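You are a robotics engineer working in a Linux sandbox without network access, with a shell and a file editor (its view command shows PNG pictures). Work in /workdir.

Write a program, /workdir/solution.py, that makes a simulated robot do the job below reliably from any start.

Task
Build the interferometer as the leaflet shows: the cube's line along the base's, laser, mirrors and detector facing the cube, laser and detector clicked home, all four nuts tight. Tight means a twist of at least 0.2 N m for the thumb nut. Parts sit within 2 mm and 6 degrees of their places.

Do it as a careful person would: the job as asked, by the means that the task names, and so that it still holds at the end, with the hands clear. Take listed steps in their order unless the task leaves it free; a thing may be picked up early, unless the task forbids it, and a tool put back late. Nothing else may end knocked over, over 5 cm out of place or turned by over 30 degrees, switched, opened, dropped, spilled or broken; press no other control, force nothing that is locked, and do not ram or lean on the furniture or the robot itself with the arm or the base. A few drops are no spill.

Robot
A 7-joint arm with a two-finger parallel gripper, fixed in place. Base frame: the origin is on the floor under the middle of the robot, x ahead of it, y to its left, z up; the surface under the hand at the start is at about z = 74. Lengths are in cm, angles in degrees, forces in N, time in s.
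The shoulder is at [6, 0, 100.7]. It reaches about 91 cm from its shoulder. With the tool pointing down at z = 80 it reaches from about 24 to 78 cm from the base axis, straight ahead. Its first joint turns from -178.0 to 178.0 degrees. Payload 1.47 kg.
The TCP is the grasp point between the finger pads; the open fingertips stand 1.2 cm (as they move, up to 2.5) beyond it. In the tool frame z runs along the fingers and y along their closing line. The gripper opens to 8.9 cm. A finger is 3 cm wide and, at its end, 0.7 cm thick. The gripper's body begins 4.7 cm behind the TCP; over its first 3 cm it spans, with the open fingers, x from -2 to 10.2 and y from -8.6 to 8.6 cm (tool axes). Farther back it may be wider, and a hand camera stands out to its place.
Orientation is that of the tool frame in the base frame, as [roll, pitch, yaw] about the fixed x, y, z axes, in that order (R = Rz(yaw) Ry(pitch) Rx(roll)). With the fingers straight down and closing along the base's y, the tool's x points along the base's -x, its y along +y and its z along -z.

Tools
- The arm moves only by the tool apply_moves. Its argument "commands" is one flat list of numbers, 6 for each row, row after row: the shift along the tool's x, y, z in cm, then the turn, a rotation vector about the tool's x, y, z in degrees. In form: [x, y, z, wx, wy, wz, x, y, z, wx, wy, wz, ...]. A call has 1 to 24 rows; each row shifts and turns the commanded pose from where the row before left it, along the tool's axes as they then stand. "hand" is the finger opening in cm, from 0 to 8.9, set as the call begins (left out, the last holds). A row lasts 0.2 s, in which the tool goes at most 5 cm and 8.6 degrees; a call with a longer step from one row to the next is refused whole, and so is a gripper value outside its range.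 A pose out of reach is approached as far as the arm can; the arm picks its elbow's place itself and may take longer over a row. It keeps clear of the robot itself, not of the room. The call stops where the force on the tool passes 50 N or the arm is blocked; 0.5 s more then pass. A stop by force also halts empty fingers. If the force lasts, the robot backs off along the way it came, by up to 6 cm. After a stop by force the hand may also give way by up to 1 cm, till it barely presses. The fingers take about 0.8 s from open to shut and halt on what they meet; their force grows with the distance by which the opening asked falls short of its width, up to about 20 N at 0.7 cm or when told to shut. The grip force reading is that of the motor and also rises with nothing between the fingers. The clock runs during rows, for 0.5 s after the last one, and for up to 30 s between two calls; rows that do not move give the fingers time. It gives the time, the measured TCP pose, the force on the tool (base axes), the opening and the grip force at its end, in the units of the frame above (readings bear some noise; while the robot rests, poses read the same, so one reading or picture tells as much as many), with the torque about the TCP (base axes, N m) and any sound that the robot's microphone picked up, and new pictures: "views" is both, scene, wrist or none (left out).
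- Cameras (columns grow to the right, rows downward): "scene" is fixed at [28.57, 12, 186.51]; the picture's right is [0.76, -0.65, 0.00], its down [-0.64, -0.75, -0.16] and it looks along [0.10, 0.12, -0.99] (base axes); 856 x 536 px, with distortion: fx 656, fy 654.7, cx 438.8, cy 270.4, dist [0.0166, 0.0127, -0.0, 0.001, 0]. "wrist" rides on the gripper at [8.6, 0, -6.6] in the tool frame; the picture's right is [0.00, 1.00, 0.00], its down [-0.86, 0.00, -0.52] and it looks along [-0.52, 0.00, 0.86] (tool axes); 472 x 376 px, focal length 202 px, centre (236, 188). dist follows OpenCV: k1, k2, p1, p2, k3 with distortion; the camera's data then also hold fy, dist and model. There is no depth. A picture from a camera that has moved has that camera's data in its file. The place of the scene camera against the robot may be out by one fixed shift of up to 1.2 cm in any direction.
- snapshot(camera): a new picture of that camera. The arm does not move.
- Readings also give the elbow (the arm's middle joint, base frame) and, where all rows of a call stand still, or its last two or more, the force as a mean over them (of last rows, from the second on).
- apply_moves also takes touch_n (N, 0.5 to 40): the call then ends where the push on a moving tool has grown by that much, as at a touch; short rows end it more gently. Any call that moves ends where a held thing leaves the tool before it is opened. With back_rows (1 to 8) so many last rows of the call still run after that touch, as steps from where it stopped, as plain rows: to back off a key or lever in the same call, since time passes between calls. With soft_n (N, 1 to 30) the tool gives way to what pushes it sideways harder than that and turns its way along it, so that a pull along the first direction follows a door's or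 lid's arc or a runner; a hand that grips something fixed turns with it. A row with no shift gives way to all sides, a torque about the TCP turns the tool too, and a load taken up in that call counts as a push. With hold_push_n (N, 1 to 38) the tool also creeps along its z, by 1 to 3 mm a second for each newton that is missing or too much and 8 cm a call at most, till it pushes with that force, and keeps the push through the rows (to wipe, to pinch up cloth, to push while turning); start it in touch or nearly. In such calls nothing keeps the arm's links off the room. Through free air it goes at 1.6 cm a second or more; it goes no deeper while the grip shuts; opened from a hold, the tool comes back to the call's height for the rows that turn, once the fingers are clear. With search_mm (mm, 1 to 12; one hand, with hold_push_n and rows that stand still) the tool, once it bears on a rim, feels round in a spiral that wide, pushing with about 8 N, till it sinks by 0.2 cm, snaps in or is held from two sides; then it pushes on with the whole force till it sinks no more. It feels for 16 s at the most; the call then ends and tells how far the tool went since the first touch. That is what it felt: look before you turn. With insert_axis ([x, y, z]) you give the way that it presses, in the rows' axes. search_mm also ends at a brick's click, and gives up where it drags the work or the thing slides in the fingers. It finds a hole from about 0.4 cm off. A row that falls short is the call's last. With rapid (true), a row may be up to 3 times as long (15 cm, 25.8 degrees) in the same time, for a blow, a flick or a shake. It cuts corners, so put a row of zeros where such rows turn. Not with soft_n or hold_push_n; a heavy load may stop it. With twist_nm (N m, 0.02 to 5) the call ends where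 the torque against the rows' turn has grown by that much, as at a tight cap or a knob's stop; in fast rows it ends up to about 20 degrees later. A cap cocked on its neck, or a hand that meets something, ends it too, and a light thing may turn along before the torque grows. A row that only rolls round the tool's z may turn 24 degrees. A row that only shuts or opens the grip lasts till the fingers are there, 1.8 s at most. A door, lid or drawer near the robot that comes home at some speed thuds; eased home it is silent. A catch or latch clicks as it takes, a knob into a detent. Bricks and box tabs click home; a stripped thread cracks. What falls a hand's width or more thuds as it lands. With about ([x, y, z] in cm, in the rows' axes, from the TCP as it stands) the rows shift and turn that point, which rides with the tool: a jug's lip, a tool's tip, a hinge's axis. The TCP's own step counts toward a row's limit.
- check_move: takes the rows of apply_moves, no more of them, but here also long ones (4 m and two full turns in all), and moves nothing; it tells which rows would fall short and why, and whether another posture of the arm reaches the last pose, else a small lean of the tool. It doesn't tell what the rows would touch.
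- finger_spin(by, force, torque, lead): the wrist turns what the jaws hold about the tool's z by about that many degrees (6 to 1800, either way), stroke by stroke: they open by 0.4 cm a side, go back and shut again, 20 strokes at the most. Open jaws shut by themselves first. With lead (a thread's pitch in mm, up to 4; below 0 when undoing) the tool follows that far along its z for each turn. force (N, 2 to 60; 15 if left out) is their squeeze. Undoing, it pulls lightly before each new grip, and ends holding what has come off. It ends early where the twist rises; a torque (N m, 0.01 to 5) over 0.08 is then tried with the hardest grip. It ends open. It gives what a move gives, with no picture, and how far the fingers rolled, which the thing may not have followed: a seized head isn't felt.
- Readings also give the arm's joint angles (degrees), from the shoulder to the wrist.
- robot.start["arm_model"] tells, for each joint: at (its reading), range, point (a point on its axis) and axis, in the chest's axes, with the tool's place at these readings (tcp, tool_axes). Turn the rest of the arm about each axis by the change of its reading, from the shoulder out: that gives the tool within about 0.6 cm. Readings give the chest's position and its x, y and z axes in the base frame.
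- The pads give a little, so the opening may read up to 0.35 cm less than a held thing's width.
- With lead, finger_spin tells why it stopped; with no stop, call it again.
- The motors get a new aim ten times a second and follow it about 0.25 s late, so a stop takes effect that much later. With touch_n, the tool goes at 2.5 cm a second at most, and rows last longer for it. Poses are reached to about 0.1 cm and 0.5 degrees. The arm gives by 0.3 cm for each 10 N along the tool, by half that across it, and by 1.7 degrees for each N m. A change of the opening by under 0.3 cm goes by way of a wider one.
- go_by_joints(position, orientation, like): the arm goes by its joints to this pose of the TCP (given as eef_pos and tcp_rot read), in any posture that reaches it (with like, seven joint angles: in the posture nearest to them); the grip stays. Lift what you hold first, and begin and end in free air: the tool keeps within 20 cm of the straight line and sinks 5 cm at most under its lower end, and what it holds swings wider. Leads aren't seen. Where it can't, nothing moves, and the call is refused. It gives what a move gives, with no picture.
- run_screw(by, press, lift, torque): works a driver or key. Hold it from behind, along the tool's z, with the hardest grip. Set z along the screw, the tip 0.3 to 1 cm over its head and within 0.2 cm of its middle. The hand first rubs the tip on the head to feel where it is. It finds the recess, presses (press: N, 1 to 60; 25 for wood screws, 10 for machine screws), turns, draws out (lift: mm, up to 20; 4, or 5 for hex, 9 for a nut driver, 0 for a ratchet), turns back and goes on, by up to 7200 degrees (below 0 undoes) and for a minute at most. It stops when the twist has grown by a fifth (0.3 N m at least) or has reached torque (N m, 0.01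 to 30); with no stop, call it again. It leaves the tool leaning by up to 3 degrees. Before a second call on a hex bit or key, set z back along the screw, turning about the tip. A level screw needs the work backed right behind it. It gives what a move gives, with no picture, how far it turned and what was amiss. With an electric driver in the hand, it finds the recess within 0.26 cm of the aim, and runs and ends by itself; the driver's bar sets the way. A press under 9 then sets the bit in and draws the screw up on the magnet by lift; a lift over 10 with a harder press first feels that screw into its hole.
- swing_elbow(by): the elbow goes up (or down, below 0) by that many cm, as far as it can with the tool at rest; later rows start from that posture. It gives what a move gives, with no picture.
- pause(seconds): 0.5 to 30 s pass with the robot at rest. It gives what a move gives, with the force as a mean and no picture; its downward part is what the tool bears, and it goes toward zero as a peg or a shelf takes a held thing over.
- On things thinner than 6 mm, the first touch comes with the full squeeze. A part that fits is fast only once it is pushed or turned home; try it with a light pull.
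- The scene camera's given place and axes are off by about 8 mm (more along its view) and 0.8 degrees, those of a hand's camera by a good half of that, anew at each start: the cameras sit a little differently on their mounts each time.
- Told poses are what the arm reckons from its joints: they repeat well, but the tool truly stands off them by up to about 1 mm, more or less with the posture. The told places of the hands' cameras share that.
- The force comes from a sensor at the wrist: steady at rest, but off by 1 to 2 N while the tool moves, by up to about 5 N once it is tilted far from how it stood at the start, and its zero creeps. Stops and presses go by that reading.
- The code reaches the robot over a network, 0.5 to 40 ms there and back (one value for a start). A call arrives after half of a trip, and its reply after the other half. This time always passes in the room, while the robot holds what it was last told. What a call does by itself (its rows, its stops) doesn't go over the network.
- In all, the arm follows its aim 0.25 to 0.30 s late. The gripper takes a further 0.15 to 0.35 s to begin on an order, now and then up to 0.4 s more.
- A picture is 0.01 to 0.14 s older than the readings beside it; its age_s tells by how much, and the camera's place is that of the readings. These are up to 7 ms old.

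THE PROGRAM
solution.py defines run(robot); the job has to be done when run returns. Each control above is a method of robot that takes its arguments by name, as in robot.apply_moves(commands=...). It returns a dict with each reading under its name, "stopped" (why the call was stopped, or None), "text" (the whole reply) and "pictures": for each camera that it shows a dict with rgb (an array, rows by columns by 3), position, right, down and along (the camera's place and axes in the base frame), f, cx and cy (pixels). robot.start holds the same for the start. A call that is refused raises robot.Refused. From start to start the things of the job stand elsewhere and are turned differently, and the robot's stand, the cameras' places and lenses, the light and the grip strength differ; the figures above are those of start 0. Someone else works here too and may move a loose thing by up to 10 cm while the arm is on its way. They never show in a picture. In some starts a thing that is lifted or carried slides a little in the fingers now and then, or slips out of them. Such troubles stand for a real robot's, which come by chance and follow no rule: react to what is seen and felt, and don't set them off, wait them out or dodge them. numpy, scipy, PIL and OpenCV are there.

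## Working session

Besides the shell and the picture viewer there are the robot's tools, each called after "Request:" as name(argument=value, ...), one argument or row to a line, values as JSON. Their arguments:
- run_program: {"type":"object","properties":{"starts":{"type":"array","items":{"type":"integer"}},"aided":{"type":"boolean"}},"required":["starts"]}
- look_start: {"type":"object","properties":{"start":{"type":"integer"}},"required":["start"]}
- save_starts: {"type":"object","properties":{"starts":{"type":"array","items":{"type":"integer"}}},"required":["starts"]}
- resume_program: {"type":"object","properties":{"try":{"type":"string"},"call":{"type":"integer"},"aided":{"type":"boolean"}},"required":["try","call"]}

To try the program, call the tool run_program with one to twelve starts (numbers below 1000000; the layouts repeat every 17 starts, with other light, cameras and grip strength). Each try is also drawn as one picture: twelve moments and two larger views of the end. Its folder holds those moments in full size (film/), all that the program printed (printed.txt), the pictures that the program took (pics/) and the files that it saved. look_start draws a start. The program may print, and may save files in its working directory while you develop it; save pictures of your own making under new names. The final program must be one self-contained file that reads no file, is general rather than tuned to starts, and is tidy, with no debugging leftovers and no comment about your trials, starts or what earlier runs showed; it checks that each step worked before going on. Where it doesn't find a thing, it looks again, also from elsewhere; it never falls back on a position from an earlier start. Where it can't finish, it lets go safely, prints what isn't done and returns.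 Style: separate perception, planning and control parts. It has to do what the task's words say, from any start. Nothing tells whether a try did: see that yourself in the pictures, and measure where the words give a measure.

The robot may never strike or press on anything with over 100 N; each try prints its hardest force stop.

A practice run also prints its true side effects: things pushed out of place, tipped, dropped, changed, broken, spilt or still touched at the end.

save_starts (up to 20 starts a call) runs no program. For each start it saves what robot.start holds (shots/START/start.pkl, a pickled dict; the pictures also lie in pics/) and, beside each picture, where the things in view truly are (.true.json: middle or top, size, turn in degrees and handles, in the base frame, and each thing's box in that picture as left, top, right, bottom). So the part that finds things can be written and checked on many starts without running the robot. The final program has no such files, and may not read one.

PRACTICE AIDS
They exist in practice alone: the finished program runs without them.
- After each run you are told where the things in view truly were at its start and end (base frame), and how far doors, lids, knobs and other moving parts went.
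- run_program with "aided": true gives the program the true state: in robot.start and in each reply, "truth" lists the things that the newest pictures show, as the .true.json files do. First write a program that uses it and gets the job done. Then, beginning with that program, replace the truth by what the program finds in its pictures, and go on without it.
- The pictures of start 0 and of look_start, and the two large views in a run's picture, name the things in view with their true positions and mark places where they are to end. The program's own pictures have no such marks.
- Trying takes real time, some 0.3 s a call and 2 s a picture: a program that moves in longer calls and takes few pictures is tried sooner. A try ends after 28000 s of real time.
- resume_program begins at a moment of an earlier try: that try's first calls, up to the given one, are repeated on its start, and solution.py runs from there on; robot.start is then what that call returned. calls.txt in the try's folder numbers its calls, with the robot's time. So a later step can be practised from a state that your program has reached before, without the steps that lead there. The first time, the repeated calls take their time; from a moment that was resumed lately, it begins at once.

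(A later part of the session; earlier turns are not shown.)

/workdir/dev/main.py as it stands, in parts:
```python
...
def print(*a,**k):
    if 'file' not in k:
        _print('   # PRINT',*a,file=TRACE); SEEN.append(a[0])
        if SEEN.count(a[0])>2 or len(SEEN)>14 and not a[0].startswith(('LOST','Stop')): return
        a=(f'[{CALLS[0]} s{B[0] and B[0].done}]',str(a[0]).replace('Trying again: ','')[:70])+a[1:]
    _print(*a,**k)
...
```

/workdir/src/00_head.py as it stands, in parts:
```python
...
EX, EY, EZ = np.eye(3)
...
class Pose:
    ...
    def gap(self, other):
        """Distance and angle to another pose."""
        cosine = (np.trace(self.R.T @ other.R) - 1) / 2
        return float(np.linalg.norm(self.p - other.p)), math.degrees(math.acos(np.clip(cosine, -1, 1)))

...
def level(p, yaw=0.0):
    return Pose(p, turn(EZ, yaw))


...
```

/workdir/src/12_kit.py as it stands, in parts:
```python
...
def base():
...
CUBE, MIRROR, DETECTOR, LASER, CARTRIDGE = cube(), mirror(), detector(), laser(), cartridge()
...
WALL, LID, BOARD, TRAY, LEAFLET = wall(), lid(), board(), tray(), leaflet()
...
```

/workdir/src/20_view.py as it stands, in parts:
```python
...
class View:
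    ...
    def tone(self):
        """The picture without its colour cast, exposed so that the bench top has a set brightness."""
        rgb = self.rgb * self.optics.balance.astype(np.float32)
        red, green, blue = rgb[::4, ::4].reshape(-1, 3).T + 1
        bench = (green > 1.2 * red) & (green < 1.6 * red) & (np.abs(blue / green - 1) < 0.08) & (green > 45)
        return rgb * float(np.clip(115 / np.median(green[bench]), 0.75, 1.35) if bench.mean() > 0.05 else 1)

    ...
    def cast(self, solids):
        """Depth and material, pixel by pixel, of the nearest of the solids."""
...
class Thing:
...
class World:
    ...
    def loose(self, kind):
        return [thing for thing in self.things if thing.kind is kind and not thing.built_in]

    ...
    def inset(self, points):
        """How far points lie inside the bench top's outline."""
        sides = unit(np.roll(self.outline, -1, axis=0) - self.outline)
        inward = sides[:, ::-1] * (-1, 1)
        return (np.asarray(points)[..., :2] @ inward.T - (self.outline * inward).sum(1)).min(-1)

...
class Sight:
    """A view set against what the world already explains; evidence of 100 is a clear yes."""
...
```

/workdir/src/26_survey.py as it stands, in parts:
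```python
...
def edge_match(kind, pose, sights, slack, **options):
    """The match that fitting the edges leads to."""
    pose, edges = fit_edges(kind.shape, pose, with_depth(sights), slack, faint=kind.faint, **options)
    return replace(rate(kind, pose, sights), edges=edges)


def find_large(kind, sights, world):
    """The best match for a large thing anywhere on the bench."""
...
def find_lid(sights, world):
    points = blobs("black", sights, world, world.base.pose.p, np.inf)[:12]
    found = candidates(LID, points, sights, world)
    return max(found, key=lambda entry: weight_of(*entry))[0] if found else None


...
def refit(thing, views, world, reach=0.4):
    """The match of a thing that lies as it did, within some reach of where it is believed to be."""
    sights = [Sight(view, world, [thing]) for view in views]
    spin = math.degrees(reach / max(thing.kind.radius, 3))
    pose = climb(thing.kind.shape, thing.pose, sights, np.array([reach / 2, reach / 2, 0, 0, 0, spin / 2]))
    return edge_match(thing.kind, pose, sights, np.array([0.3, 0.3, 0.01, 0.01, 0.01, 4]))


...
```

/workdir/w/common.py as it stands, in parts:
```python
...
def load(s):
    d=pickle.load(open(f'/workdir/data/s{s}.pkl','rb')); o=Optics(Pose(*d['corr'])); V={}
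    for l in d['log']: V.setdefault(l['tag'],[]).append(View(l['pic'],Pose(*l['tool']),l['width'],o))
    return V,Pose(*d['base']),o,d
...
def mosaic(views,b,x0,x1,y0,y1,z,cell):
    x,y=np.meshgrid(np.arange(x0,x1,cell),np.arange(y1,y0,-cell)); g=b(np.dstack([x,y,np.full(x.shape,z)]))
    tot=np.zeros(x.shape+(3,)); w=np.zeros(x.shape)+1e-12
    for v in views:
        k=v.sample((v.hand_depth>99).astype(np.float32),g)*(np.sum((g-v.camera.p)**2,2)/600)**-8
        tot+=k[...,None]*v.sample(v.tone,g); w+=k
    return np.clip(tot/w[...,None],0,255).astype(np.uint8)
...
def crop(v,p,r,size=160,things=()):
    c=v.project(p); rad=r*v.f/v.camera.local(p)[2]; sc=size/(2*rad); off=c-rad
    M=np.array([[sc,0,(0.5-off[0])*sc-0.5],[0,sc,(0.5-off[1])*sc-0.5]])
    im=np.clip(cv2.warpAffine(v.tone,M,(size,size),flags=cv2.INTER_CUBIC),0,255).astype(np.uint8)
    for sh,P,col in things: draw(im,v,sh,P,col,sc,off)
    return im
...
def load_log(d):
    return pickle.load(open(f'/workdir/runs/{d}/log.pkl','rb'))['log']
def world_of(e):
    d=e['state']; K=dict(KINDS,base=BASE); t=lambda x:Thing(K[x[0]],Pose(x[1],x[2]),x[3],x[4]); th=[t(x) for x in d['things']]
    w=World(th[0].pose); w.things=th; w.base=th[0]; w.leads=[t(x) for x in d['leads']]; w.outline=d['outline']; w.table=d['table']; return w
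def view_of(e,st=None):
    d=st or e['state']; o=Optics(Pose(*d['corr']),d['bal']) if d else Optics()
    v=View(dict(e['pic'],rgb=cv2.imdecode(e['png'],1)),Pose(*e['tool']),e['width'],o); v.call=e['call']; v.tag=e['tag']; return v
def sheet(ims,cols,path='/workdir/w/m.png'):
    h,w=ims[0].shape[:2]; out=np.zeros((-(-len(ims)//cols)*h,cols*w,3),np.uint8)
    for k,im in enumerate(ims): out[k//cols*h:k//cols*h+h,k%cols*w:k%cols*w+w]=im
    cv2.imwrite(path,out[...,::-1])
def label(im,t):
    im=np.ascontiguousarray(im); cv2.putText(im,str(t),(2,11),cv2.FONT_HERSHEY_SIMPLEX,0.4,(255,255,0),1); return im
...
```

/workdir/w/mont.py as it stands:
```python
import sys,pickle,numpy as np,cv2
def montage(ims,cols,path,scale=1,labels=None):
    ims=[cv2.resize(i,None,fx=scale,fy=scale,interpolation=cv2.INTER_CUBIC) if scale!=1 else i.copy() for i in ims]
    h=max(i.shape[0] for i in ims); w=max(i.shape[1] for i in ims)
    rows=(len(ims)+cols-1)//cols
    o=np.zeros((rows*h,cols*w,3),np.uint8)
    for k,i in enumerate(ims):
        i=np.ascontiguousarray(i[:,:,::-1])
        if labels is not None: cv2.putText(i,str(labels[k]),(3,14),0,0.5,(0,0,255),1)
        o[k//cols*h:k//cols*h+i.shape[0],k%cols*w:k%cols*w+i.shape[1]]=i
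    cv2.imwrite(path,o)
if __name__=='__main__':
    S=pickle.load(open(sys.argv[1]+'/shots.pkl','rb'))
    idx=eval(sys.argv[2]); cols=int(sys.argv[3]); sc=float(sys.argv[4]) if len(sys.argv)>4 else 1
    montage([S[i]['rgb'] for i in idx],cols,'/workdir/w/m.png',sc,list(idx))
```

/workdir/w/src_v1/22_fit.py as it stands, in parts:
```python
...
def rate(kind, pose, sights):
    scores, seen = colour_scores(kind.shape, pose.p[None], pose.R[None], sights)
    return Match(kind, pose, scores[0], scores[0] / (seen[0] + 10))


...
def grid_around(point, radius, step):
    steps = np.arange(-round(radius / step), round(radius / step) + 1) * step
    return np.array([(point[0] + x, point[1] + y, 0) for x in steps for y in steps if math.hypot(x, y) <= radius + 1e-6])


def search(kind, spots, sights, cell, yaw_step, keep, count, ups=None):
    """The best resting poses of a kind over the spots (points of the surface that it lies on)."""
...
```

```bash
cd /workdir && cat w/common.py w/tr.sh w/mk.sh w/ed.py; ls runs/015_start40; grep -n "PRINT\|====" runs/015_start40/trace.txt | cut -c1-160
```

```text
import pickle,time,sys
sys.path.insert(0,'/workdir/w')
from mont import montage
np.set_printoptions(precision=2,suppress=True,linewidth=170)
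def load(s):
    d=pickle.load(open(f'/workdir/data/s{s}.pkl','rb')); o=Optics(Pose(*d['corr'])); V={}
    for l in d['log']: V.setdefault(l['tag'],[]).append(View(l['pic'],Pose(*l['tool']),l['width'],o))
    return V,Pose(*d['base']),o,d
TRUTH=pickle.load(open('/workdir/data/truth.pkl','rb'))
NAMES={'beam splitter cube':CUBE,'aperture slide':APERTURE,'lens slide':LENS,'mirror mount':MIRROR,'wave plate slide':WAVE_PLATE,'filter slide':FILTER,'drying cartridge':CARTRIDGE,'housing wall':WALL,'clear lid':LID,'corner sleeve':SLEEVE,'laser module':LASER,'detector module':DETECTOR,'thumb nut':NUT}
def truth_pose(e):
    k=NAMES[e['name']]; c=np.array(e['centre'],float)-[0,0,0.05]; y=e['yaw'] or 0
    if k is MIRROR: P=level(c,y+180); P.p+=0.2*P.R[:,0]
    elif k is DETECTOR: P=level(c,y+90); P.p-=0.1*P.R[:,0]
    elif k is LID: P=level(c,y); P.p[2]=e['foot_top_z'][0]+0.2
    else: P=level(c,y)
    return k,P
def mosaic(views,b,x0,x1,y0,y1,z,cell):
    x,y=np.meshgrid(np.arange(x0,x1,cell),np.arange(y1,y0,-cell)); g=b(np.dstack([x,y,np.full(x.shape,z)]))
    tot=np.zeros(x.shape+(3,)); w=np.zeros(x.shape)+1e-12
    for v in views:
        k=v.sample((v.hand_depth>99).astype(np.float32),g)*(np.sum((g-v.camera.p)**2,2)/600)**-8
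        tot+=k[...,None]*v.sample(v.tone,g); w+=k
    return np.clip(tot/w[...,None],0,255).astype(np.uint8)
KINDS={k.name:k for k in (CUBE,MIRROR,DETECTOR,LASER,CARTRIDGE,LENS,APERTURE,FILTER,WAVE_PLATE,SLEEVE,NUT,WALL,LID,BOARD,TRAY,LEAFLET)}
def load_world(s):
    V,b,o,d=load(s); o.balance=white_balance(V['base'],b); W=World(b); W.outline,th=pickle.load(open(f'/workdir/data/big{s}.pkl','rb'))
    W.things+=[Thing(KINDS[n],Pose(p,R)) for n,p,R in th]
    return V,W
def draw(im,v,shape,P,col=(0,255,0),sc=1,off=(0,0)):
    e=shape.edges@P.R.T; pts=e[:,0]+P.p; f=np.einsum('nkj,nj->nk',e[:,2:],unit(v.camera.p-pts))
    ok=np.where(shape.smooth,f[:,0]*f[:,1]<0,f.max(1)>0.05)
    for u,w in (v.project(pts[ok])-off+0.5)*sc-0.5:
        if 0<=u<im.shape[1]-1 and 0<=w<im.shape[0]-1: im[int(w+.5),int(u+.5)]=col
def crop(v,p,r,size=160,things=()):
    c=v.project(p); rad=r*v.f/v.camera.local(p)[2]; sc=size/(2*rad); off=c-rad
    M=np.array([[sc,0,(0.5-off[0])*sc-0.5],[0,sc,(0.5-off[1])*sc-0.5]])
    im=np.clip(cv2.warpAffine(v.tone,M,(size,size),flags=cv2.INTER_CUBIC),0,255).astype(np.uint8)
    for sh,P,col in things: draw(im,v,sh,P,col,sc,off)
    return im
def fit_params(make,x0,inst,slack=None,reaches=(3,2,1.5,1.2,1.2),faint=7):
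    """make(x)->Shape; inst=[[pose,[(view,depth)]]]. Gauss-Newton on the edge offsets, poses eliminated."""
    x=np.array(x0,float)+0.00137; n=len(x)
    for reach in reaches:
        sh=make(x); D=[]
        for k in range(n):
            for eps in (1e-4,-1e-4):
                s2=make(x+eps*np.eye(n)[k])
                if len(s2.edges)==len(sh.edges): D.append((s2.edges[:,0]-sh.edges[:,0])/eps); break
        D=np.array(D); from scipy.spatial import cKDTree; tree=cKDTree(sh.edges[:,0]); H=np.eye(n)*4; g=np.zeros(n); res=[]
        for it in inst:
            if slack is not None: it[0]=fit_edges(sh,it[0],it[1],slack,reaches=(reach,),faint=faint)[0]
            P=it[0]; J=[];O=[];Wt=[]
            for v,dep in it[1]:
                pts,ac,of,st=match_edges(v,sh,P,reach,dep)
                if not len(pts): continue
                idx=tree.query(P.local(pts))[1]; c=v.camera; lo=c.local(pts)
                sl=np.c_[ac,-(ac*lo[:,:2]).sum(1)/lo[:,2]]*v.f/lo[:,2:]@c.R.T
                J.append(np.c_[np.einsum('knj,nj->nk',D[:,idx]@P.R.T,sl),sl,np.cross(pts-P.p,sl)]); O.append(of); Wt.append(np.clip((st/faint-0.5)/1.5,0,1)/(1+(of/(0.4*reach))**2))
            if not J: continue
            J=np.vstack(J);O=np.concatenate(O);Wt=np.concatenate(Wt); A=J.T*Wt@J; bb=J.T*Wt@O; res.append(O[Wt>0.2])
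            if slack is None: H+=A[:n,:n]; g+=bb[:n]
            else:
                Ci=np.linalg.inv(A[n:,n:]+np.diag(1/np.r_[slack[:3],np.radians(slack[3:])]**2)); H+=A[:n,:n]-A[:n,n:]@Ci@A[n:,:n]; g+=bb[:n]-A[:n,n:]@Ci@bb[n:]
        x+=np.linalg.solve(H,g)
    r=np.concatenate(res); print('  x',x.round(3).tolist(),'n',len(r),'mad %.2f'%np.median(abs(r))); return x
def hd(views): return [(v,v.hand_depth) for v in views]
def load_close(s):
    L=pickle.load(open(f'/workdir/runs/005_start{s}/shots.pkl','rb')); o=Optics(); G=[]
    for p in L:
        v=View(p,Pose(p['tcp'],p['R']),p['width'],o)
        if not G or G[-1][0]!=p['tag'] or (len(G[-1][1])==4 and p['tag']!='base'): G.append((p['tag'],[]))
        G[-1][1].append(v)
    V,W=load_world(s); b=calibrate(G[0][1],W.base.pose,o); o.balance=white_balance(G[0][1],b); W.move_base(b)
    return G[1:],W
def truth_world(s):
    V,W=load_world(s); views=V['survey']+V['close']+V['base'][:2]
    try: W.things+=[Thing(KINDS[n],Pose(p,R)) for n,p,R in pickle.load(open(f'data/things{s}.pkl','rb'))]
    except FileNotFoundError:
        S=[Sight(v,W) for v in views]; n=len(W.things)
        for e in TRUTH[s]:
            k,P=truth_pose(e)
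            if k is WALL: continue
            if e['tilt']>3:
                M=examine(k,P.p,best_sights(S,P.p,3),W); P=min(M,key=lambda m:abs(m.pose.tilt-e['tilt'])//15).pose
                P.p[2]=e['foot_top_z'][0]-0.06+k.rest_height(P.R)
            W.things.append(Thing(k,P))
        for nm,p,R in pickle.load(open(f'data/small{s}.pkl','rb')):
            if nm=='nut' and all(np.linalg.norm(t.pose.p-p)>1.5 for t in W.things): W.things.append(Thing(NUT,level([p[0],p[1],W.support(p)+0.7])))
        pickle.dump([(t.kind.name,t.pose.p,t.pose.R) for t in W.things[n:]],open(f'data/things{s}.pkl','wb'))
    return W
VERBOSE=[False]
def debug(*a):
    if VERBOSE[0]: print(*a)
# usage: from w/mk.sh scripts: L=load_log(dir) ; v=view_of(entry)
def load_log(d):
    return pickle.load(open(f'/workdir/runs/{d}/log.pkl','rb'))['log']
def world_of(e):
    d=e['state']; K=dict(KINDS,base=BASE); t=lambda x:Thing(K[x[0]],Pose(x[1],x[2]),x[3],x[4]); th=[t(x) for x in d['things']]
    w=World(th[0].pose); w.things=th; w.base=th[0]; w.leads=[t(x) for x in d['leads']]; w.outline=d['outline']; w.table=d['table']; return w
def view_of(e,st=None):
    d=st or e['state']; o=Optics(Pose(*d['corr']),d['bal']) if d else Optics()
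    v=View(dict(e['pic'],rgb=cv2.imdecode(e['png'],1)),Pose(*e['tool']),e['width'],o); v.call=e['call']; v.tag=e['tag']; return v
def sheet(ims,cols,path='/workdir/w/m.png'):
    h,w=ims[0].shape[:2]; out=np.zeros((-(-len(ims)//cols)*h,cols*w,3),np.uint8)
    for k,im in enumerate(ims): out[k//cols*h:k//cols*h+h,k%cols*w:k%cols*w+w]=im
    cv2.imwrite(path,out[...,::-1])
def label(im,t):
    im=np.ascontiguousarray(im); cv2.putText(im,str(t),(2,11),cv2.FONT_HERSHEY_SIMPLEX,0.4,(255,255,0),1); return im
def kin_of(run):
    d=pickle.load(open(f'/workdir/runs/{run}/log.pkl','rb'))['states'][0]
    return Kinematics({'arm_model':d['arm_model'],'chest position':d['chest']})
#!/bin/bash
# w/tr.sh run from to [width] : trace between call numbers, without swings and looks
awk -v a=$2 -v b=$3 '/^[0-9]+ /{n=$1} n>=a&&n<=b' /workdir/runs/$1/trace.txt | grep -v 'swing_to.*J4 [0-9]* $\|look<look_from\|move<travel.*J4 [0-9]* $\|set_hand<travel' | sed "s/stopped in row \([0-9]*\): the force on the tool changed.*/TOUCH\1/; s/, 'insert_axis': \[[^]]*\]//; s/; the commanded pose is now the measured one/ ANCHOR/; s/-0\.0\([],]\)/0\1/g; s/ 0\.0\([],]\)/ 0\1/g; s/, /,/g" | cut -c1-${4:-230}
#!/bin/bash
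export OMP_NUM_THREADS=1 OPENBLAS_NUM_THREADS=1; cd /workdir; cat src/*.py w/common.py $1 > w/t_$$.py; shift; python3 w/t_$$.py "$@"; rm w/t_$$.py
def sub(path, old, new, count=1):
    path='/workdir/'+path
    s=open(path).read()
    assert old in s, (path, old[:70])
    open(path,'w').write(s.replace(old,new,count))
def cut(path, a, b, new):
    """replace from marker a up to (not including) marker b (None = end)"""
    path='/workdir/'+path
    s=open(path).read(); i=s.index(a); j=s.index(b,i) if b else len(s)
    open(path,'w').write(s[:i]+new+s[j:])
calls.txt
film
film.png
log.pkl
pics
printed.txt
solution.py
trace.txt
64:   # ==== step 0 cube t 62 real 61
113:   # ==== step 1 mirror t 127 real 110
161:   # ==== step 2 mirror t 183 real 241
284:   # PRINT Trying again: the fingers met something on their way to the mirror.
405:   # ==== step 3 detector t 514 real 568
487:   # ==== step 4 laser t 614 real 650
536:   # ==== step 5 lens t 675 real 698
553:   # PRINT Trying again: the fingers met something on their way to the lens.
603:   # ==== step 6 aperture t 750 real 756
652:   # ==== step 7 cartridge t 805 real 805
668:   # PRINT Trying again: the cartridge is no longer where it was.
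688:   # PRINT Trying again: the cartridge is no longer where it was.
700:   # PRINT Trying again: no way to take hold of the cartridge.
716:   # PRINT Trying again: the cartridge is no longer where it was.
736:   # PRINT Trying again: the cartridge is no longer where it was.
756:   # PRINT Trying again: the cartridge is no longer where it was.
776:   # PRINT Trying again: the cartridge is no longer where it was.
788:   # PRINT Trying again: no way to take hold of the cartridge.
804:   # PRINT Trying again: the cartridge is no longer where it was.
824:   # PRINT Trying again: the cartridge is no longer where it was.
845:   # PRINT Trying again: the cartridge is no longer where it was.
865:   # PRINT Trying again: the cartridge is no longer where it was.
877:   # PRINT Trying again: no way to take hold of the cartridge.
893:   # PRINT Trying again: the cartridge is no longer where it was.
905:   # PRINT Trying again: no way to take hold of the cartridge.
921:   # PRINT Trying again: the cartridge is no longer where it was.
922:   # PRINT LOST the cartridge could not be built in
924:   # ==== end done 7 t 1298 real 1284
```

```bash
cd /workdir && sed -n '161,300p' runs/015_start40/trace.txt | grep -v 'swing_to.*J4 [0-9]* $\|look<look_from\|move<travel.*J4 [0-9]* $\|set_hand<travel' | sed "s/stopped in row \([0-9]*\): the force on the tool changed.*/TOUCH\1/; s/, /,/g" | cut -c1-190 | head -90; python3 - <<'E'
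import pickle,numpy as np
np.set_printoptions(precision=1,suppress=True)
d=pickle.load(open('/workdir/runs/015_start40/log.pkl','rb'))['states'][2]
for t in d['things']: print(t[0],t[1],round(np.degrees(np.arctan2(t[2][1,0],t[2][0,0]))),round(t[4],2))
for e in pickle.load(open('/workdir/data/truth.pkl','rb'))[6]: print(e['name'],e['centre'],e['yaw'],e['tilt'])
E
```

```text
   # ==== step 2 mirror t 183 real 241
   # match mirror [-14.34 -15.49  -0.73] t79 q0.55 e0.55 w5.51 ['cartridge 3.95','sleeve 2.30'] False
   # plan mirror False lean 5 t79 w2.6/3.6 m1.27 [2.33 0.   0.47]
119 208 look<look<pick {'views': 'wrist'} 1 [40.51,13.7,81.38] e [0.02,-0.03,0.02] [-0.0,0.0,0.0] F [-0.32,-0.05,-0.09] [0.01,-0.07,0.01] w 3.6 J4 152 
   # last look [-0.05 -0.01 -0.  ] 0.3 q0.80 e0.66
120 210 glide<pick<carry_out {'touch_n': 5} 8 [40.67,13.97,77.35] e [-0.06,-0.02,-0.02] [-0.0,0.0,0.0] F [-0.3,0.0,-0.6] [0.0,-0.07,0.01] w 3.6 J4 153 
121 212 set_hand<pick<carry_out {'hand': 0.0} 1 [40.67,13.97,77.37] e [-0.06,-0.02,-0.0] [-0.0,0.0,0.0] F [-0.51,-0.15,-0.08] [-0.01,-0.07,0.01] w 2.59 J4 153 
   # closed 2.59 2.6 20.6 [-0.5,0.0,-0.3]
122 212 look<look<pick {'views': 'wrist'} 1 [40.67,13.97,77.37] e [-0.06,-0.02,-0.0] [-0.0,0.0,0.0] F [-0.46,0.0,-0.28] [0.01,-0.07,0.01] w 2.59 J4 153 
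   # hand ['[-0.06  0.01  0.05] [ 0.06  0.08 -0.03] 0.57','[ 0.46 -0.02 -0.45] [-0.1   2.49 -0.19] 0.44']
123 214 glide<move<lift {'touch_n': 7} 5 [40.68,13.96,79.92] e [-0.05,-0.03,0.05] [-0.0,0.0,0.0] F [-0.3,0.1,-0.7] [-0.03,-0.06,-0.01] w 2.59 J4 152 
128 222 glide<put_down<carry_out {'touch_n': 3} 5 [63.56,22.19,80.55] e [0.04,-0.02,2.08] [0.0,-0.0,0.0] F [-0.6,-0.1,0.9] [-0.01,-0.06,0.0] w 2.59 J4 80 TOUCH2
   # put down [ 0.04 -0.02  3.18] [-0.6,-0.1,0.9] True
129 224 set_hand<let_go<put_down {'hand': 3.3} 1 [63.57,22.19,80.56] e [0.05,-0.02,0.01] [0.0,-0.0,0.0] F [-0.4,0.09,-0.05] [-0.02,-0.07,0.01] w 3.33 J4 80 
130 225 glide<move<back_off  4 [63.6,22.57,82.48] e [-0.05,-0.01,-0.04] [-0.1,0.0,0.0] F [-0.5,0.3,-0.1] [-0.03,-0.08,0.0] w 3.33 J4 78 
131 226 glide<back_off<let_go  1 [63.64,22.97,84.43] e [-0.09,0.01,-0.05] [0.0,0.0,0.0] F [-0.2,0.2,-0.3] [-0.01,-0.04,-0.01] w 3.33 J4 76 
   # match mirror [-22.83   7.94  -0.45] t180 q0.30 e0.39 w2.08 [] False
   # match mirror [-20.53   2.3    0.16] t180 q0.31 e0.28 w1.88 [] False
   # match mirror [-20.53   2.3    0.16] t180 q0.31 e0.28 w1.88 [] False
   # plan mirror False lean 30 t180 w2.6/3.6 m0.47 [ 1.64  0.   -2.05]
143 250 look<look<pick {'views': 'wrist'} 1 [64.61,26.39,80.8] e [-0.04,-0.04,-0.02] [-0.1,-0.1,-0.0] F [-0.32,-0.36,-0.14] [0.06,-0.06,0.01] w 3.57 J4 38 
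   # last look [ 0.01 -0.26 -0.  ] 2.9 q0.32 e0.59
144 252 glide<pick<carry_out {'touch_n': 5} 8 [64.39,24.45,77.36] e [-0.03,0.0,0.01] [-0.1,-0.1,-0.0] F [-0.4,-0.2,-0.4] [0.05,-0.07,0.01] w 3.57 J4 50 
145 253 set_hand<pick<carry_out {'hand': 0.0} 1 [64.39,24.45,77.36] e [-0.03,0.0,0.01] [-0.1,-0.1,-0.0] F [-0.38,-0.25,-0.22] [0.05,-0.09,0.03] w 2.59 J4 50 
   # closed 2.59 2.6 20.6 [-0.3,-0.2,-0.3]
146 254 look<look<pick {'views': 'wrist'} 1 [64.39,24.45,77.36] e [-0.03,0.0,0.01] [-0.1,-0.1,-0.0] F [-0.29,-0.33,-0.26] [0.06,-0.1,0.02] w 2.59 J4 50 
   # hand ['[-0.15  0.01  0.04] [ 0.01 -2.51 -0.  ] 0.61','[-0.24  0.03  0.13] [-0.28 -1.64  0.21] 0.61']
147 256 glide<move<lift {'touch_n': 7} 5 [64.39,24.46,79.89] e [-0.03,0.01,0.04] [-0.1,0.0,-0.0] F [-0.5,-0.1,-0.2] [0.07,-0.09,0.03] w 2.59 J4 50 
154 269 glide<put_down<carry_out {'touch_n': 3} 5 [61.97,21.88,79.0] e [0.06,0.04,1.21] [-0.3,-0.0,0.0] F [-0.4,0.2,0.2] [-0.06,-0.03,0.04] w 2.59 J4 121 TOUCH4
   # put down [0.06 0.03 2.31] [-0.4,0.2,0.2] True
155 270 set_hand<let_go<put_down {'hand': 3.3} 1 [62.0,21.9,79.05] e [0.09,0.06,0.05] [-0.2,0.1,-0.1] F [-0.04,0.91,0.98] [-0.05,-0.1,0.07] w 3.33 J4 121 
156 272 glide<move<back_off  4 [60.61,20.65,79.92] e [-0.13,-0.06,-0.13] [0.0,-0.1,0.1] F [-0.1,0.8,-0.7] [0.0,-0.12,0.02] w 3.29 J4 125 
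157 272 glide<back_off<let_go  1 [59.4,19.49,80.92] e [-0.07,-0.04,-0.12] [0.0,-0.1,0.0] F [-0.5,0.2,-0.3] [-0.02,-0.08,0.02] w 3.33 J4 128 
   # match mirror [-23.07   7.04  -0.75] t79 q0.60 e0.48 w5.41 ['cartridge 2.41'] False
   # match mirror [-19.67   2.99   0.18] t89 q0.30 e0.11 w1.60 [] False
   # plan mirror False lean 6 t79 w2.6/3.6 m1.72 [ 2.05 -0.    0.39]
174 300 look<look<pick {'views': 'wrist'} 1 [63.77,22.65,81.02] e [0.01,0.03,-0.03] [0.1,-0.1,0.1] F [-0.18,-0.06,-0.09] [0.02,-0.04,0.0] w 3.64 J4 85 
   # last look [ 0.05  0.02 -0.  ] 0.4 q0.41 e0.51
175 303 glide<pick<carry_out {'touch_n': 5} 8 [63.46,22.93,77.05] e [-0.01,0.03,-0.02] [0.1,-0.1,0.1] F [-0.1,0.1,-0.5] [0.0,-0.02,0.0] w 3.64 J4 86 
176 304 set_hand<pick<carry_out {'hand': 0.0} 1 [63.46,22.93,77.05] e [-0.01,0.03,-0.02] [-0.0,-0.1,0.1] F [-0.27,0.21,-0.41] [-0.01,-0.02,0.0] w 2.59 J4 86 
   # closed 2.59 2.6 20.5 [-0.3,0.2,-0.3]
177 305 look<look<pick {'views': 'wrist'} 1 [63.46,22.93,77.05] e [-0.01,0.03,-0.02] [-0.0,-0.1,0.1] F [-0.4,0.29,-0.39] [-0.03,-0.04,0.0] w 2.59 J4 86 
   # hand ['[-0.11  0.    0.06] [ 0.02  4.27 -0.02] 0.54','[ 0.25 -0.07 -0.34] [-0.15 13.37 -0.44] 0.40']
178 306 glide<move<lift {'touch_n': 7} 5 [63.42,22.88,79.59] e [-0.05,-0.02,0.02] [0.1,-0.1,0.1] F [-0.7,-0.2,-0.8] [0.05,-0.09,0.0] w 2.59 J4 86 
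182 315 glide<put_down<carry_out {'touch_n': 3} 5 [63.1,23.09,78.23] e [0.05,0.0,0.04] [0.2,-0.0,-0.1] F [-0.5,-0.1,-1.1] [0.03,-0.1,0.01] w 2.59 J4 104 
183 318 glide<put_down<carry_out {'touch_n': 3} 21 [63.07,23.06,77.08] e [0.02,-0.03,0.99] [0.2,-0.0,-0.1] F [-0.6,0.0,-0.3] [0.0,-0.11,0.01] w 2.59 J4 104 TOUCH14
   # put down [ 0.02 -0.02 -0.01] [-0.6,0.0,-0.3] True
184 320 set_hand<let_go<put_down {'hand': 3.3} 1 [63.07,23.05,77.07] e [0.02,-0.04,-0.01] [0.2,-0.0,-0.1] F [-0.41,0.15,-0.57] [-0.02,-0.07,0.0] w 3.33 J4 104 
185 321 glide<move<back_off  4 [62.66,22.91,79.03] e [-0.07,0.03,-0.0] [0.0,0.0,0.0] F [-0.3,0.0,-0.7] [0.01,-0.07,0.0] w 3.33 J4 105 
186 322 glide<back_off<let_go  1 [62.36,22.71,80.98] e [-0.03,-0.01,-0.02] [0.0,0.0,0.0] F [-0.7,-0.5,-0.8] [0.08,-0.13,0.01] w 3.33 J4 106 
   # match mirror [-23.39   7.21  -0.7 ] t79 q0.60 e0.53 w5.84 ['cartridge 3.16','sleeve 2.24'] False
   # match mirror [-19.87   2.94   0.19] t180 q0.25 e0.16 w1.38 [] False
   # plan mirror False lean 55 t79 w2.6/3.6 m-1.44 [1.99 0.   1.63]
201 351 look<look<pick {'views': 'wrist'} 1 [59.13,21.98,79.57] e [-0.01,-0.02,0.02] [-0.1,-0.0,0.1] F [-0.09,0.14,-0.6] [0.0,-0.12,0.05] w 3.57 J4 137 
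   # last look [ 0.07  0.05 -0.  ] 0.5 q0.70 e0.52
202 353 glide<pick<carry_out {'touch_n': 5} 8 [61.39,22.9,78.05] e [-0.85,-0.23,0.77] [-0.1,-0.1,0.1] F [0.0,0.3,0.5] [0.0,-0.09,0.01] w 3.57 J4 131 TOUCH8
203 354 glide<move<back_off  4 [59.83,22.31,79.11] e [0.04,0.07,0.04] [-0.1,-0.0,0.0] F [0.1,0.1,-0.6] [0.0,-0.09,0.06] w 3.57 J4 135 
204 355 glide<back_off<pick  1 [58.23,21.68,80.23] e [-0.02,0.0,0.02] [-0.1,-0.0,0.1] F [-0.3,0.2,-0.7] [0.0,-0.14,0.04] w 3.57 J4 140 
   # PRINT Trying again: the fingers met something on their way to the mirror.
   # match mirror [-23.39   7.21  -0.71] t79 q0.60 e0.53 w5.78 ['cartridge 3.36','sleeve 2.24'] False
   # match mirror [-19.57   2.65   0.13] t101 q0.28 e0.15 w1.62 [] False
   # plan mirror False lean 11 t79 w2.8/3.8 m1.46 [ 2.11 -0.33  0.  ]
base [56.5 -0.1 75.7] -90 0.0
tray [ 44.2 -28.7  74.1] 90 0.0
leaflet [79.3 -4.9 73.9] -87 0.0
board [45.  28.9 74.3] 90 0.0
lid [ 66.1 -29.9  74.2] 86 0.0
laser [44.9 46.4 75.2] 157 12.23
cartridge [54.1 31.  75. ] 178 11.25
nut [ 41.7 -18.8  75.2] 9 9.83
nut [ 53.6 -19.4  74.8] -2 9.22
nut [ 42.1 -12.7  74.8] 8 9.18
nut [ 45.6 -32.9  75.2] -7 8.35
mirror [40.8 14.2 75. ] 133 6.85
sleeve [ 35.4 -25.9  75.7] -18 5.78
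sleeve [ 53.2 -47.4  75.7] 11 5.61
sleeve [ 52.9 -34.8  75.7] -10 5.12
sleeve [43.9  4.5 75.7] -7 3.95
lens [53.8 38.6 75.3] -140 3.78
aperture [39.7  4.9 75.3] -64 3.29
wave plate [43.5 -5.4 75.3] -99 2.93
filter [40.3 31.  75.9] 11 1.99
detector [52.4 21.  75.3] -74 1.56
mirror [71.  38.9 75.3] 93 1.31
cube [56.5 -2.7 76.8] -90 6.68
mirror [56.5 -7.5 77.1] 90 2.77
beam splitter cube [36.3, 25.9, 75.1] -129.0 0
aperture slide [39.7, 5.0, 75.4] -68.0 0
lens slide [53.7, 38.6, 75.4] -138.0 0
mirror mount [40.8, 14.2, 74.9] -10.0 80
mirror mount [71.7, 3.9, 75.4] 66.0 0
wave plate slide [43.5, -5.2, 75.4] -102.0 0
filter slide [40.3, 31.2, 76.2] -166.0 0
drying cartridge [54.0, 31.1, 75.1] 98.0 91
housing wall [65.1, 29.6, 75.8] -85.0 0
clear lid [66.4, -30.0, 75.3] 85.0 0
corner sleeve [35.4, -25.7, 75.8] -140.0 0
corner sleeve [44.0, 4.6, 75.8] 179.0 0
corner sleeve [53.0, -34.9, 75.8] 129.0 0
laser module [45.0, 46.5, 75.3] 158.0 0
detector module [52.4, 20.9, 75.8] -172.0 21
thumb nut [45.7, -32.8, 75.1] -71.0 0
corner sleeve [53.1, -47.3, 75.8] -163.0 0
```

```bash
cd /workdir && cat > w/t1.py <<'E'
L=load_log('015_start40')
S=pickle.load(open('/workdir/runs/015_start40/log.pkl','rb'))['states']
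sv=[e for e in L if 'look_down' in e['tag'] and e['call']<60]
print(len(sv))
W=world_of(dict(state=S[0])); W.outline=S[1]['outline']
views=[view_of(e,S[1]) for e in sv]
print(W.outline, W.inset(np.array([65.1,29.6,74])))
for kind in (TRAY, LEAFLET, BOARD, WALL):
    sights=[Sight(v,W) for v in views]
    m=find_large(kind,sights,W); print(kind.name,m.pose.p,m.pose.yaw,m.quality,m.edges,m.score)
    if kind is WALL:
        P=level((65.1,29.6,75.75),-85); r=rate(WALL,P,sights); print('truth',r.score,r.quality)
        m=edge_match(WALL,P,sights,np.array([0.5, 0.5, 0.01, 0.01, 0.01, 2])); print(m.pose.p,m.quality,m.edges)
        print([ (round(x.pose.p[0]),round(x.pose.p[1]),round(x.quality,2)) for x in search(WALL, grid_around(P.p,4,2.0)+W.table*EZ, sights,2.0,15,5,50)])
    if m.quality>0.2: W.things.append(Thing(kind,m.pose))
im=mosaic(views,W.base.pose,-60,60,-25,30,-1.8,0.14); cv2.imwrite('w/m.png',im[...,::-1])
E
w/mk.sh w/t1.py
```

```text
11
[[ 77.16 -64.76]
 [ 99.44 -34.  ]
 [ 98.63  35.29]
 [ 76.22  64.83]
 [ 33.32  64.52]
 [ 32.62  -3.89]
 [ 33.36 -64.78]
 [ 33.66 -65.08]
 [ 49.86 -65.26]] 30.153407832447854
tray [103.12  29.25  74.15] 68.02953106659263 -0.8558926231166387 0.0 -59.3927001953125
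leaflet [65.16 -0.71 73.95] 90.58819009262403 2.6449895587487737 0.1943894206621742 34043.5878125
board [101.62  30.65  74.35] 63.475169586887375 -0.9819804305490375 0.0 -544.958203125
wall [ 91.91 -55.32  75.75] 92.38797543612232 -0.9947080156573547 0.0 -1879.680625
truth 4988.021171875 0.17711701011591807
[65.22 29.59 75.75] 0.19649915339495314 0.34189845863078255
[(65, 30, np.float64(0.2)), (67, 28, np.float64(-0.3)), (65, 29, np.float64(-0.32))]
```

View /workdir/w/m.png

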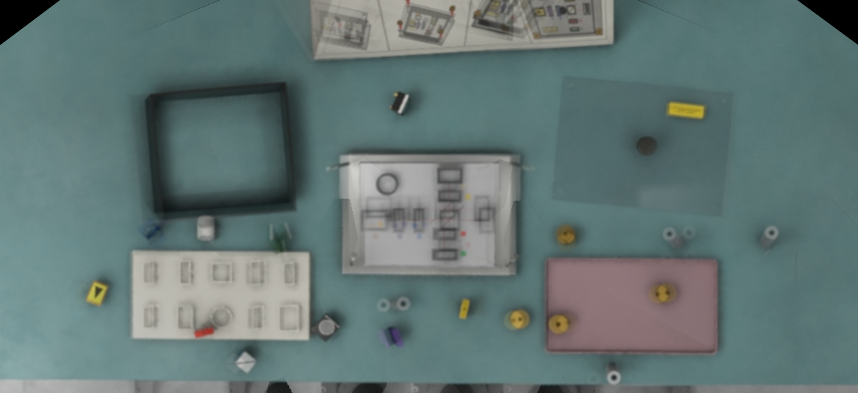

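```bash
cd /workdir && ls runs | tr '\n' ' '; cat > w/t1.py <<'E'
import glob,os
for run in sys.argv[1:]:
    D=pickle.load(open(f'/workdir/runs/{run}/log.pkl','rb')); L,S=D['log'],D['states']
    sv=[e for e in L if e['call']<=S[0]['call']][-11:]
    W=world_of(dict(state=S[0])); W.things=[W.base]
    views=[view_of(e,S[0]) for e in sv]; out=[]
    for kind in (TRAY, LEAFLET, BOARD, WALL, LID):
        sights=[Sight(v,W) for v in views]
        m=find_lid(sights,W) if kind is LID else find_large(kind,sights,W); out.append(f'{kind.name} q{m.quality:.2f} e{m.edges:.2f}')
        if kind is WALL:
            cols=[]
            for v in views:
                d,mat=v.cast(Thing(WALL,m.pose).solids); k=cv2.erode(((d<40)&(v.hand_depth>99)).astype(np.uint8),np.ones((3,3)))>0; cols.append(v.tone[k])
            c=np.vstack(cols); c=c[np.argsort(c.sum(1))]; n=len(c); out.append(str([c[int(a*n):int((a+.1)*n)].mean(0).round().astype(int).tolist() for a in (.05,.45,.8)]))
        W.things.append(Thing(kind,m.pose))
    print(run,*out,S[0]['bal'])
E
(w/mk.sh w/t1.py 015_start40 015_start37 015_start38 015_start41 013_start17 > w/o1.txt 2>&1 &  w/mk.sh w/t1.py 013_start20 013_start21 013_start22 013_start23 013_start24 > w/o2.txt 2>&1; wait); cat w/o1.txt w/o2.txt | cut -c1-250
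```

```text
002_start1 003_start0 004_start0 005_start0 005_start1 006_start0 006_start1 006_start10 006_start11 006_start2 006_start3 006_start4 006_start5 006_start6 006_start7 006_start8 006_start9 007_start12 007_start13 007_start14 007_start15 007_start16 008_start1 009_start1 010_start1 011_start1 012_start1 013_start17 013_start20 013_start21 013_start22 013_start23 013_start24 014_start17 015_start37 015_start38 015_start40 015_start41 015_start40 tray q1.12 e0.48 leaflet q2.11 e0.36 board q1.17 e0.42 wall q-0.99 e0.00 [[82, 113, 112], [85, 116, 115], [86, 117, 116]] lid q0.72 e0.30 [1.01 1.   0.99]
015_start37 tray q1.15 e0.63 leaflet q2.38 e0.42 board q1.16 e0.51 wall q0.66 e0.46 [[11, 15, 14], [18, 23, 22], [33, 39, 37]] lid q0.80 e0.63 [0.95 1.01 1.04]
015_start38 tray q1.15 e0.87 leaflet q2.18 e0.80 board q1.19 e0.71 wall q0.62 e0.45 [[12, 16, 15], [19, 24, 23], [32, 38, 36]] lid q0.77 e0.54 [0.99 1.   1.01]
015_start41 tray q1.11 e0.79 leaflet q2.41 e0.53 board q1.16 e0.60 wall q0.61 e0.47 [[10, 14, 14], [19, 24, 23], [30, 35, 34]] lid q0.74 e0.67 [1.03 1.   0.97]
013_start17 tray q1.17 e0.92 leaflet q2.50 e0.55 board q1.11 e0.66 wall q0.29 e0.56 [[12, 16, 17], [24, 30, 30], [37, 43, 43]] lid q0.72 e0.81 [1.05 1.01 0.94]
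013_start20 tray q1.15 e0.52 leaflet q2.33 e0.43 board q1.16 e0.43 wall q0.49 e0.36 [[11, 16, 16], [19, 25, 24], [33, 39, 37]] lid q0.76 e0.55 [1.02 1.   0.99]
013_start21 tray q1.15 e0.93 leaflet q2.24 e0.78 board q1.18 e0.69 wall q0.71 e0.53 [[10, 14, 13], [17, 21, 21], [31, 37, 36]] lid q0.72 e0.69 [0.99 1.   1.01]
013_start22 tray q1.12 e0.63 leaflet q2.22 e0.38 board q1.16 e0.38 wall q0.22 e0.36 [[11, 16, 15], [23, 30, 29], [37, 47, 46]] lid q0.69 e0.51 [1.02 0.99 0.99]
013_start23 tray q1.12 e0.82 leaflet q2.17 e0.80 board q1.15 e0.61 wall q0.41 e0.57 [[9, 14, 13], [22, 30, 29], [33, 42, 41]] lid q0.80 e0.80 [1.03 1.01 0.96]
013_start24 tray q1.11 e0.93 leaflet q2.47 e0.70 board q1.17 e0.66 wall q0.55 e0.52 [[14, 18, 17], [22, 27, 26], [33, 37, 35]] lid q0.75 e0.84 [0.97 1.01 1.03]
```

```bash
cd /workdir && sed -n '652,725p' runs/015_start40/trace.txt | grep '#' | cut -c1-170; cat > w/t1.py <<'E'
L=load_log('015_start40')
es=[e for e in L if e['tag'].startswith('look<pick') or e['tag'].startswith('pick') or '<pick' in e['tag']]
es=[e for e in es if e['call']>470][:4]
ims=[]
for e in es:
    v=view_of(e); W=world_of(e); t=W.loose(CARTRIDGE)[0]; m=refit(t,[v],W); print(e['call'],t.pose.p,m.pose.p,m.pose.gap(t.pose),m.quality,m.edges)
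    ims.append(label(crop(v,t.pose.p,4,220,[(CARTRIDGE.shape,t.pose,(0,255,0)),(CARTRIDGE.shape,m.pose,(255,0,0))]),e['call']))
sheet(ims,4)
E
w/mk.sh w/t1.py
```

```text
   # ==== step 7 cartridge t 805 real 805
   # match cartridge [-31.13  -2.31  -0.75] t90 q1.06 e0.53 w7.42 ['sleeve 3.58'] False
   # plan cartridge False lean 30 t90 w2.2/3.2 m-1.30 [1.98 0.04 1.65]
   # last look [-0.46 -0.96  0.  ] 0.2 q-0.15 e0.05
   # PRINT Trying again: the cartridge is no longer where it was.
   # match cartridge [-31.14  -2.27  -0.74] t90 q1.07 e0.58 w7.85 ['sleeve 3.85'] False
   # plan cartridge False lean 30 t90 w2.2/3.2 m-1.30 [ 1.98 -0.09  1.65]
   # last look [-0.57 -0.87  0.  ] 0.9 q-0.25 e0.05
   # PRINT Trying again: the cartridge is no longer where it was.
   # match cartridge [-31.13  -2.29  -0.74] t90 q1.02 e0.52 w7.08 ['sleeve 3.56'] False
   # PRINT Trying again: no way to take hold of the cartridge.
   # match cartridge [-31.14  -2.28  -0.71] t90 q1.06 e0.56 w7.65 ['sleeve 3.45'] False
   # plan cartridge False lean 30 t90 w2.2/3.2 m-1.30 [1.98 0.03 1.65]
   # last look [-0.37 -1.    0.  ] 0.7 q-0.17 e0.04
   # PRINT Trying again: the cartridge is no longer where it was.
481 [53.94 31.02 75.  ] [53.49 30.06 75.  ] (1.0622089971167104, 0.1559038399433835) -0.14975508613861413 0.05095377093528669
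497 [53.99 31.03 75.  ] [53.41 30.16 75.  ] (1.0412532361138667, 0.9076285599432601) -0.2484040789814024 0.05427083337642336
519 [53.97 31.03 75.03] [53.61 30.03 75.03] (1.063010187146127, 0.6623940943359918) -0.170848379396072 0.0427427489323952
535 [53.98 31.03 75.03] [53.98 30.58 75.03] (0.45875126656108733, 1.7329638802104637) -0.2739558472774745 0.034132328884371094
```

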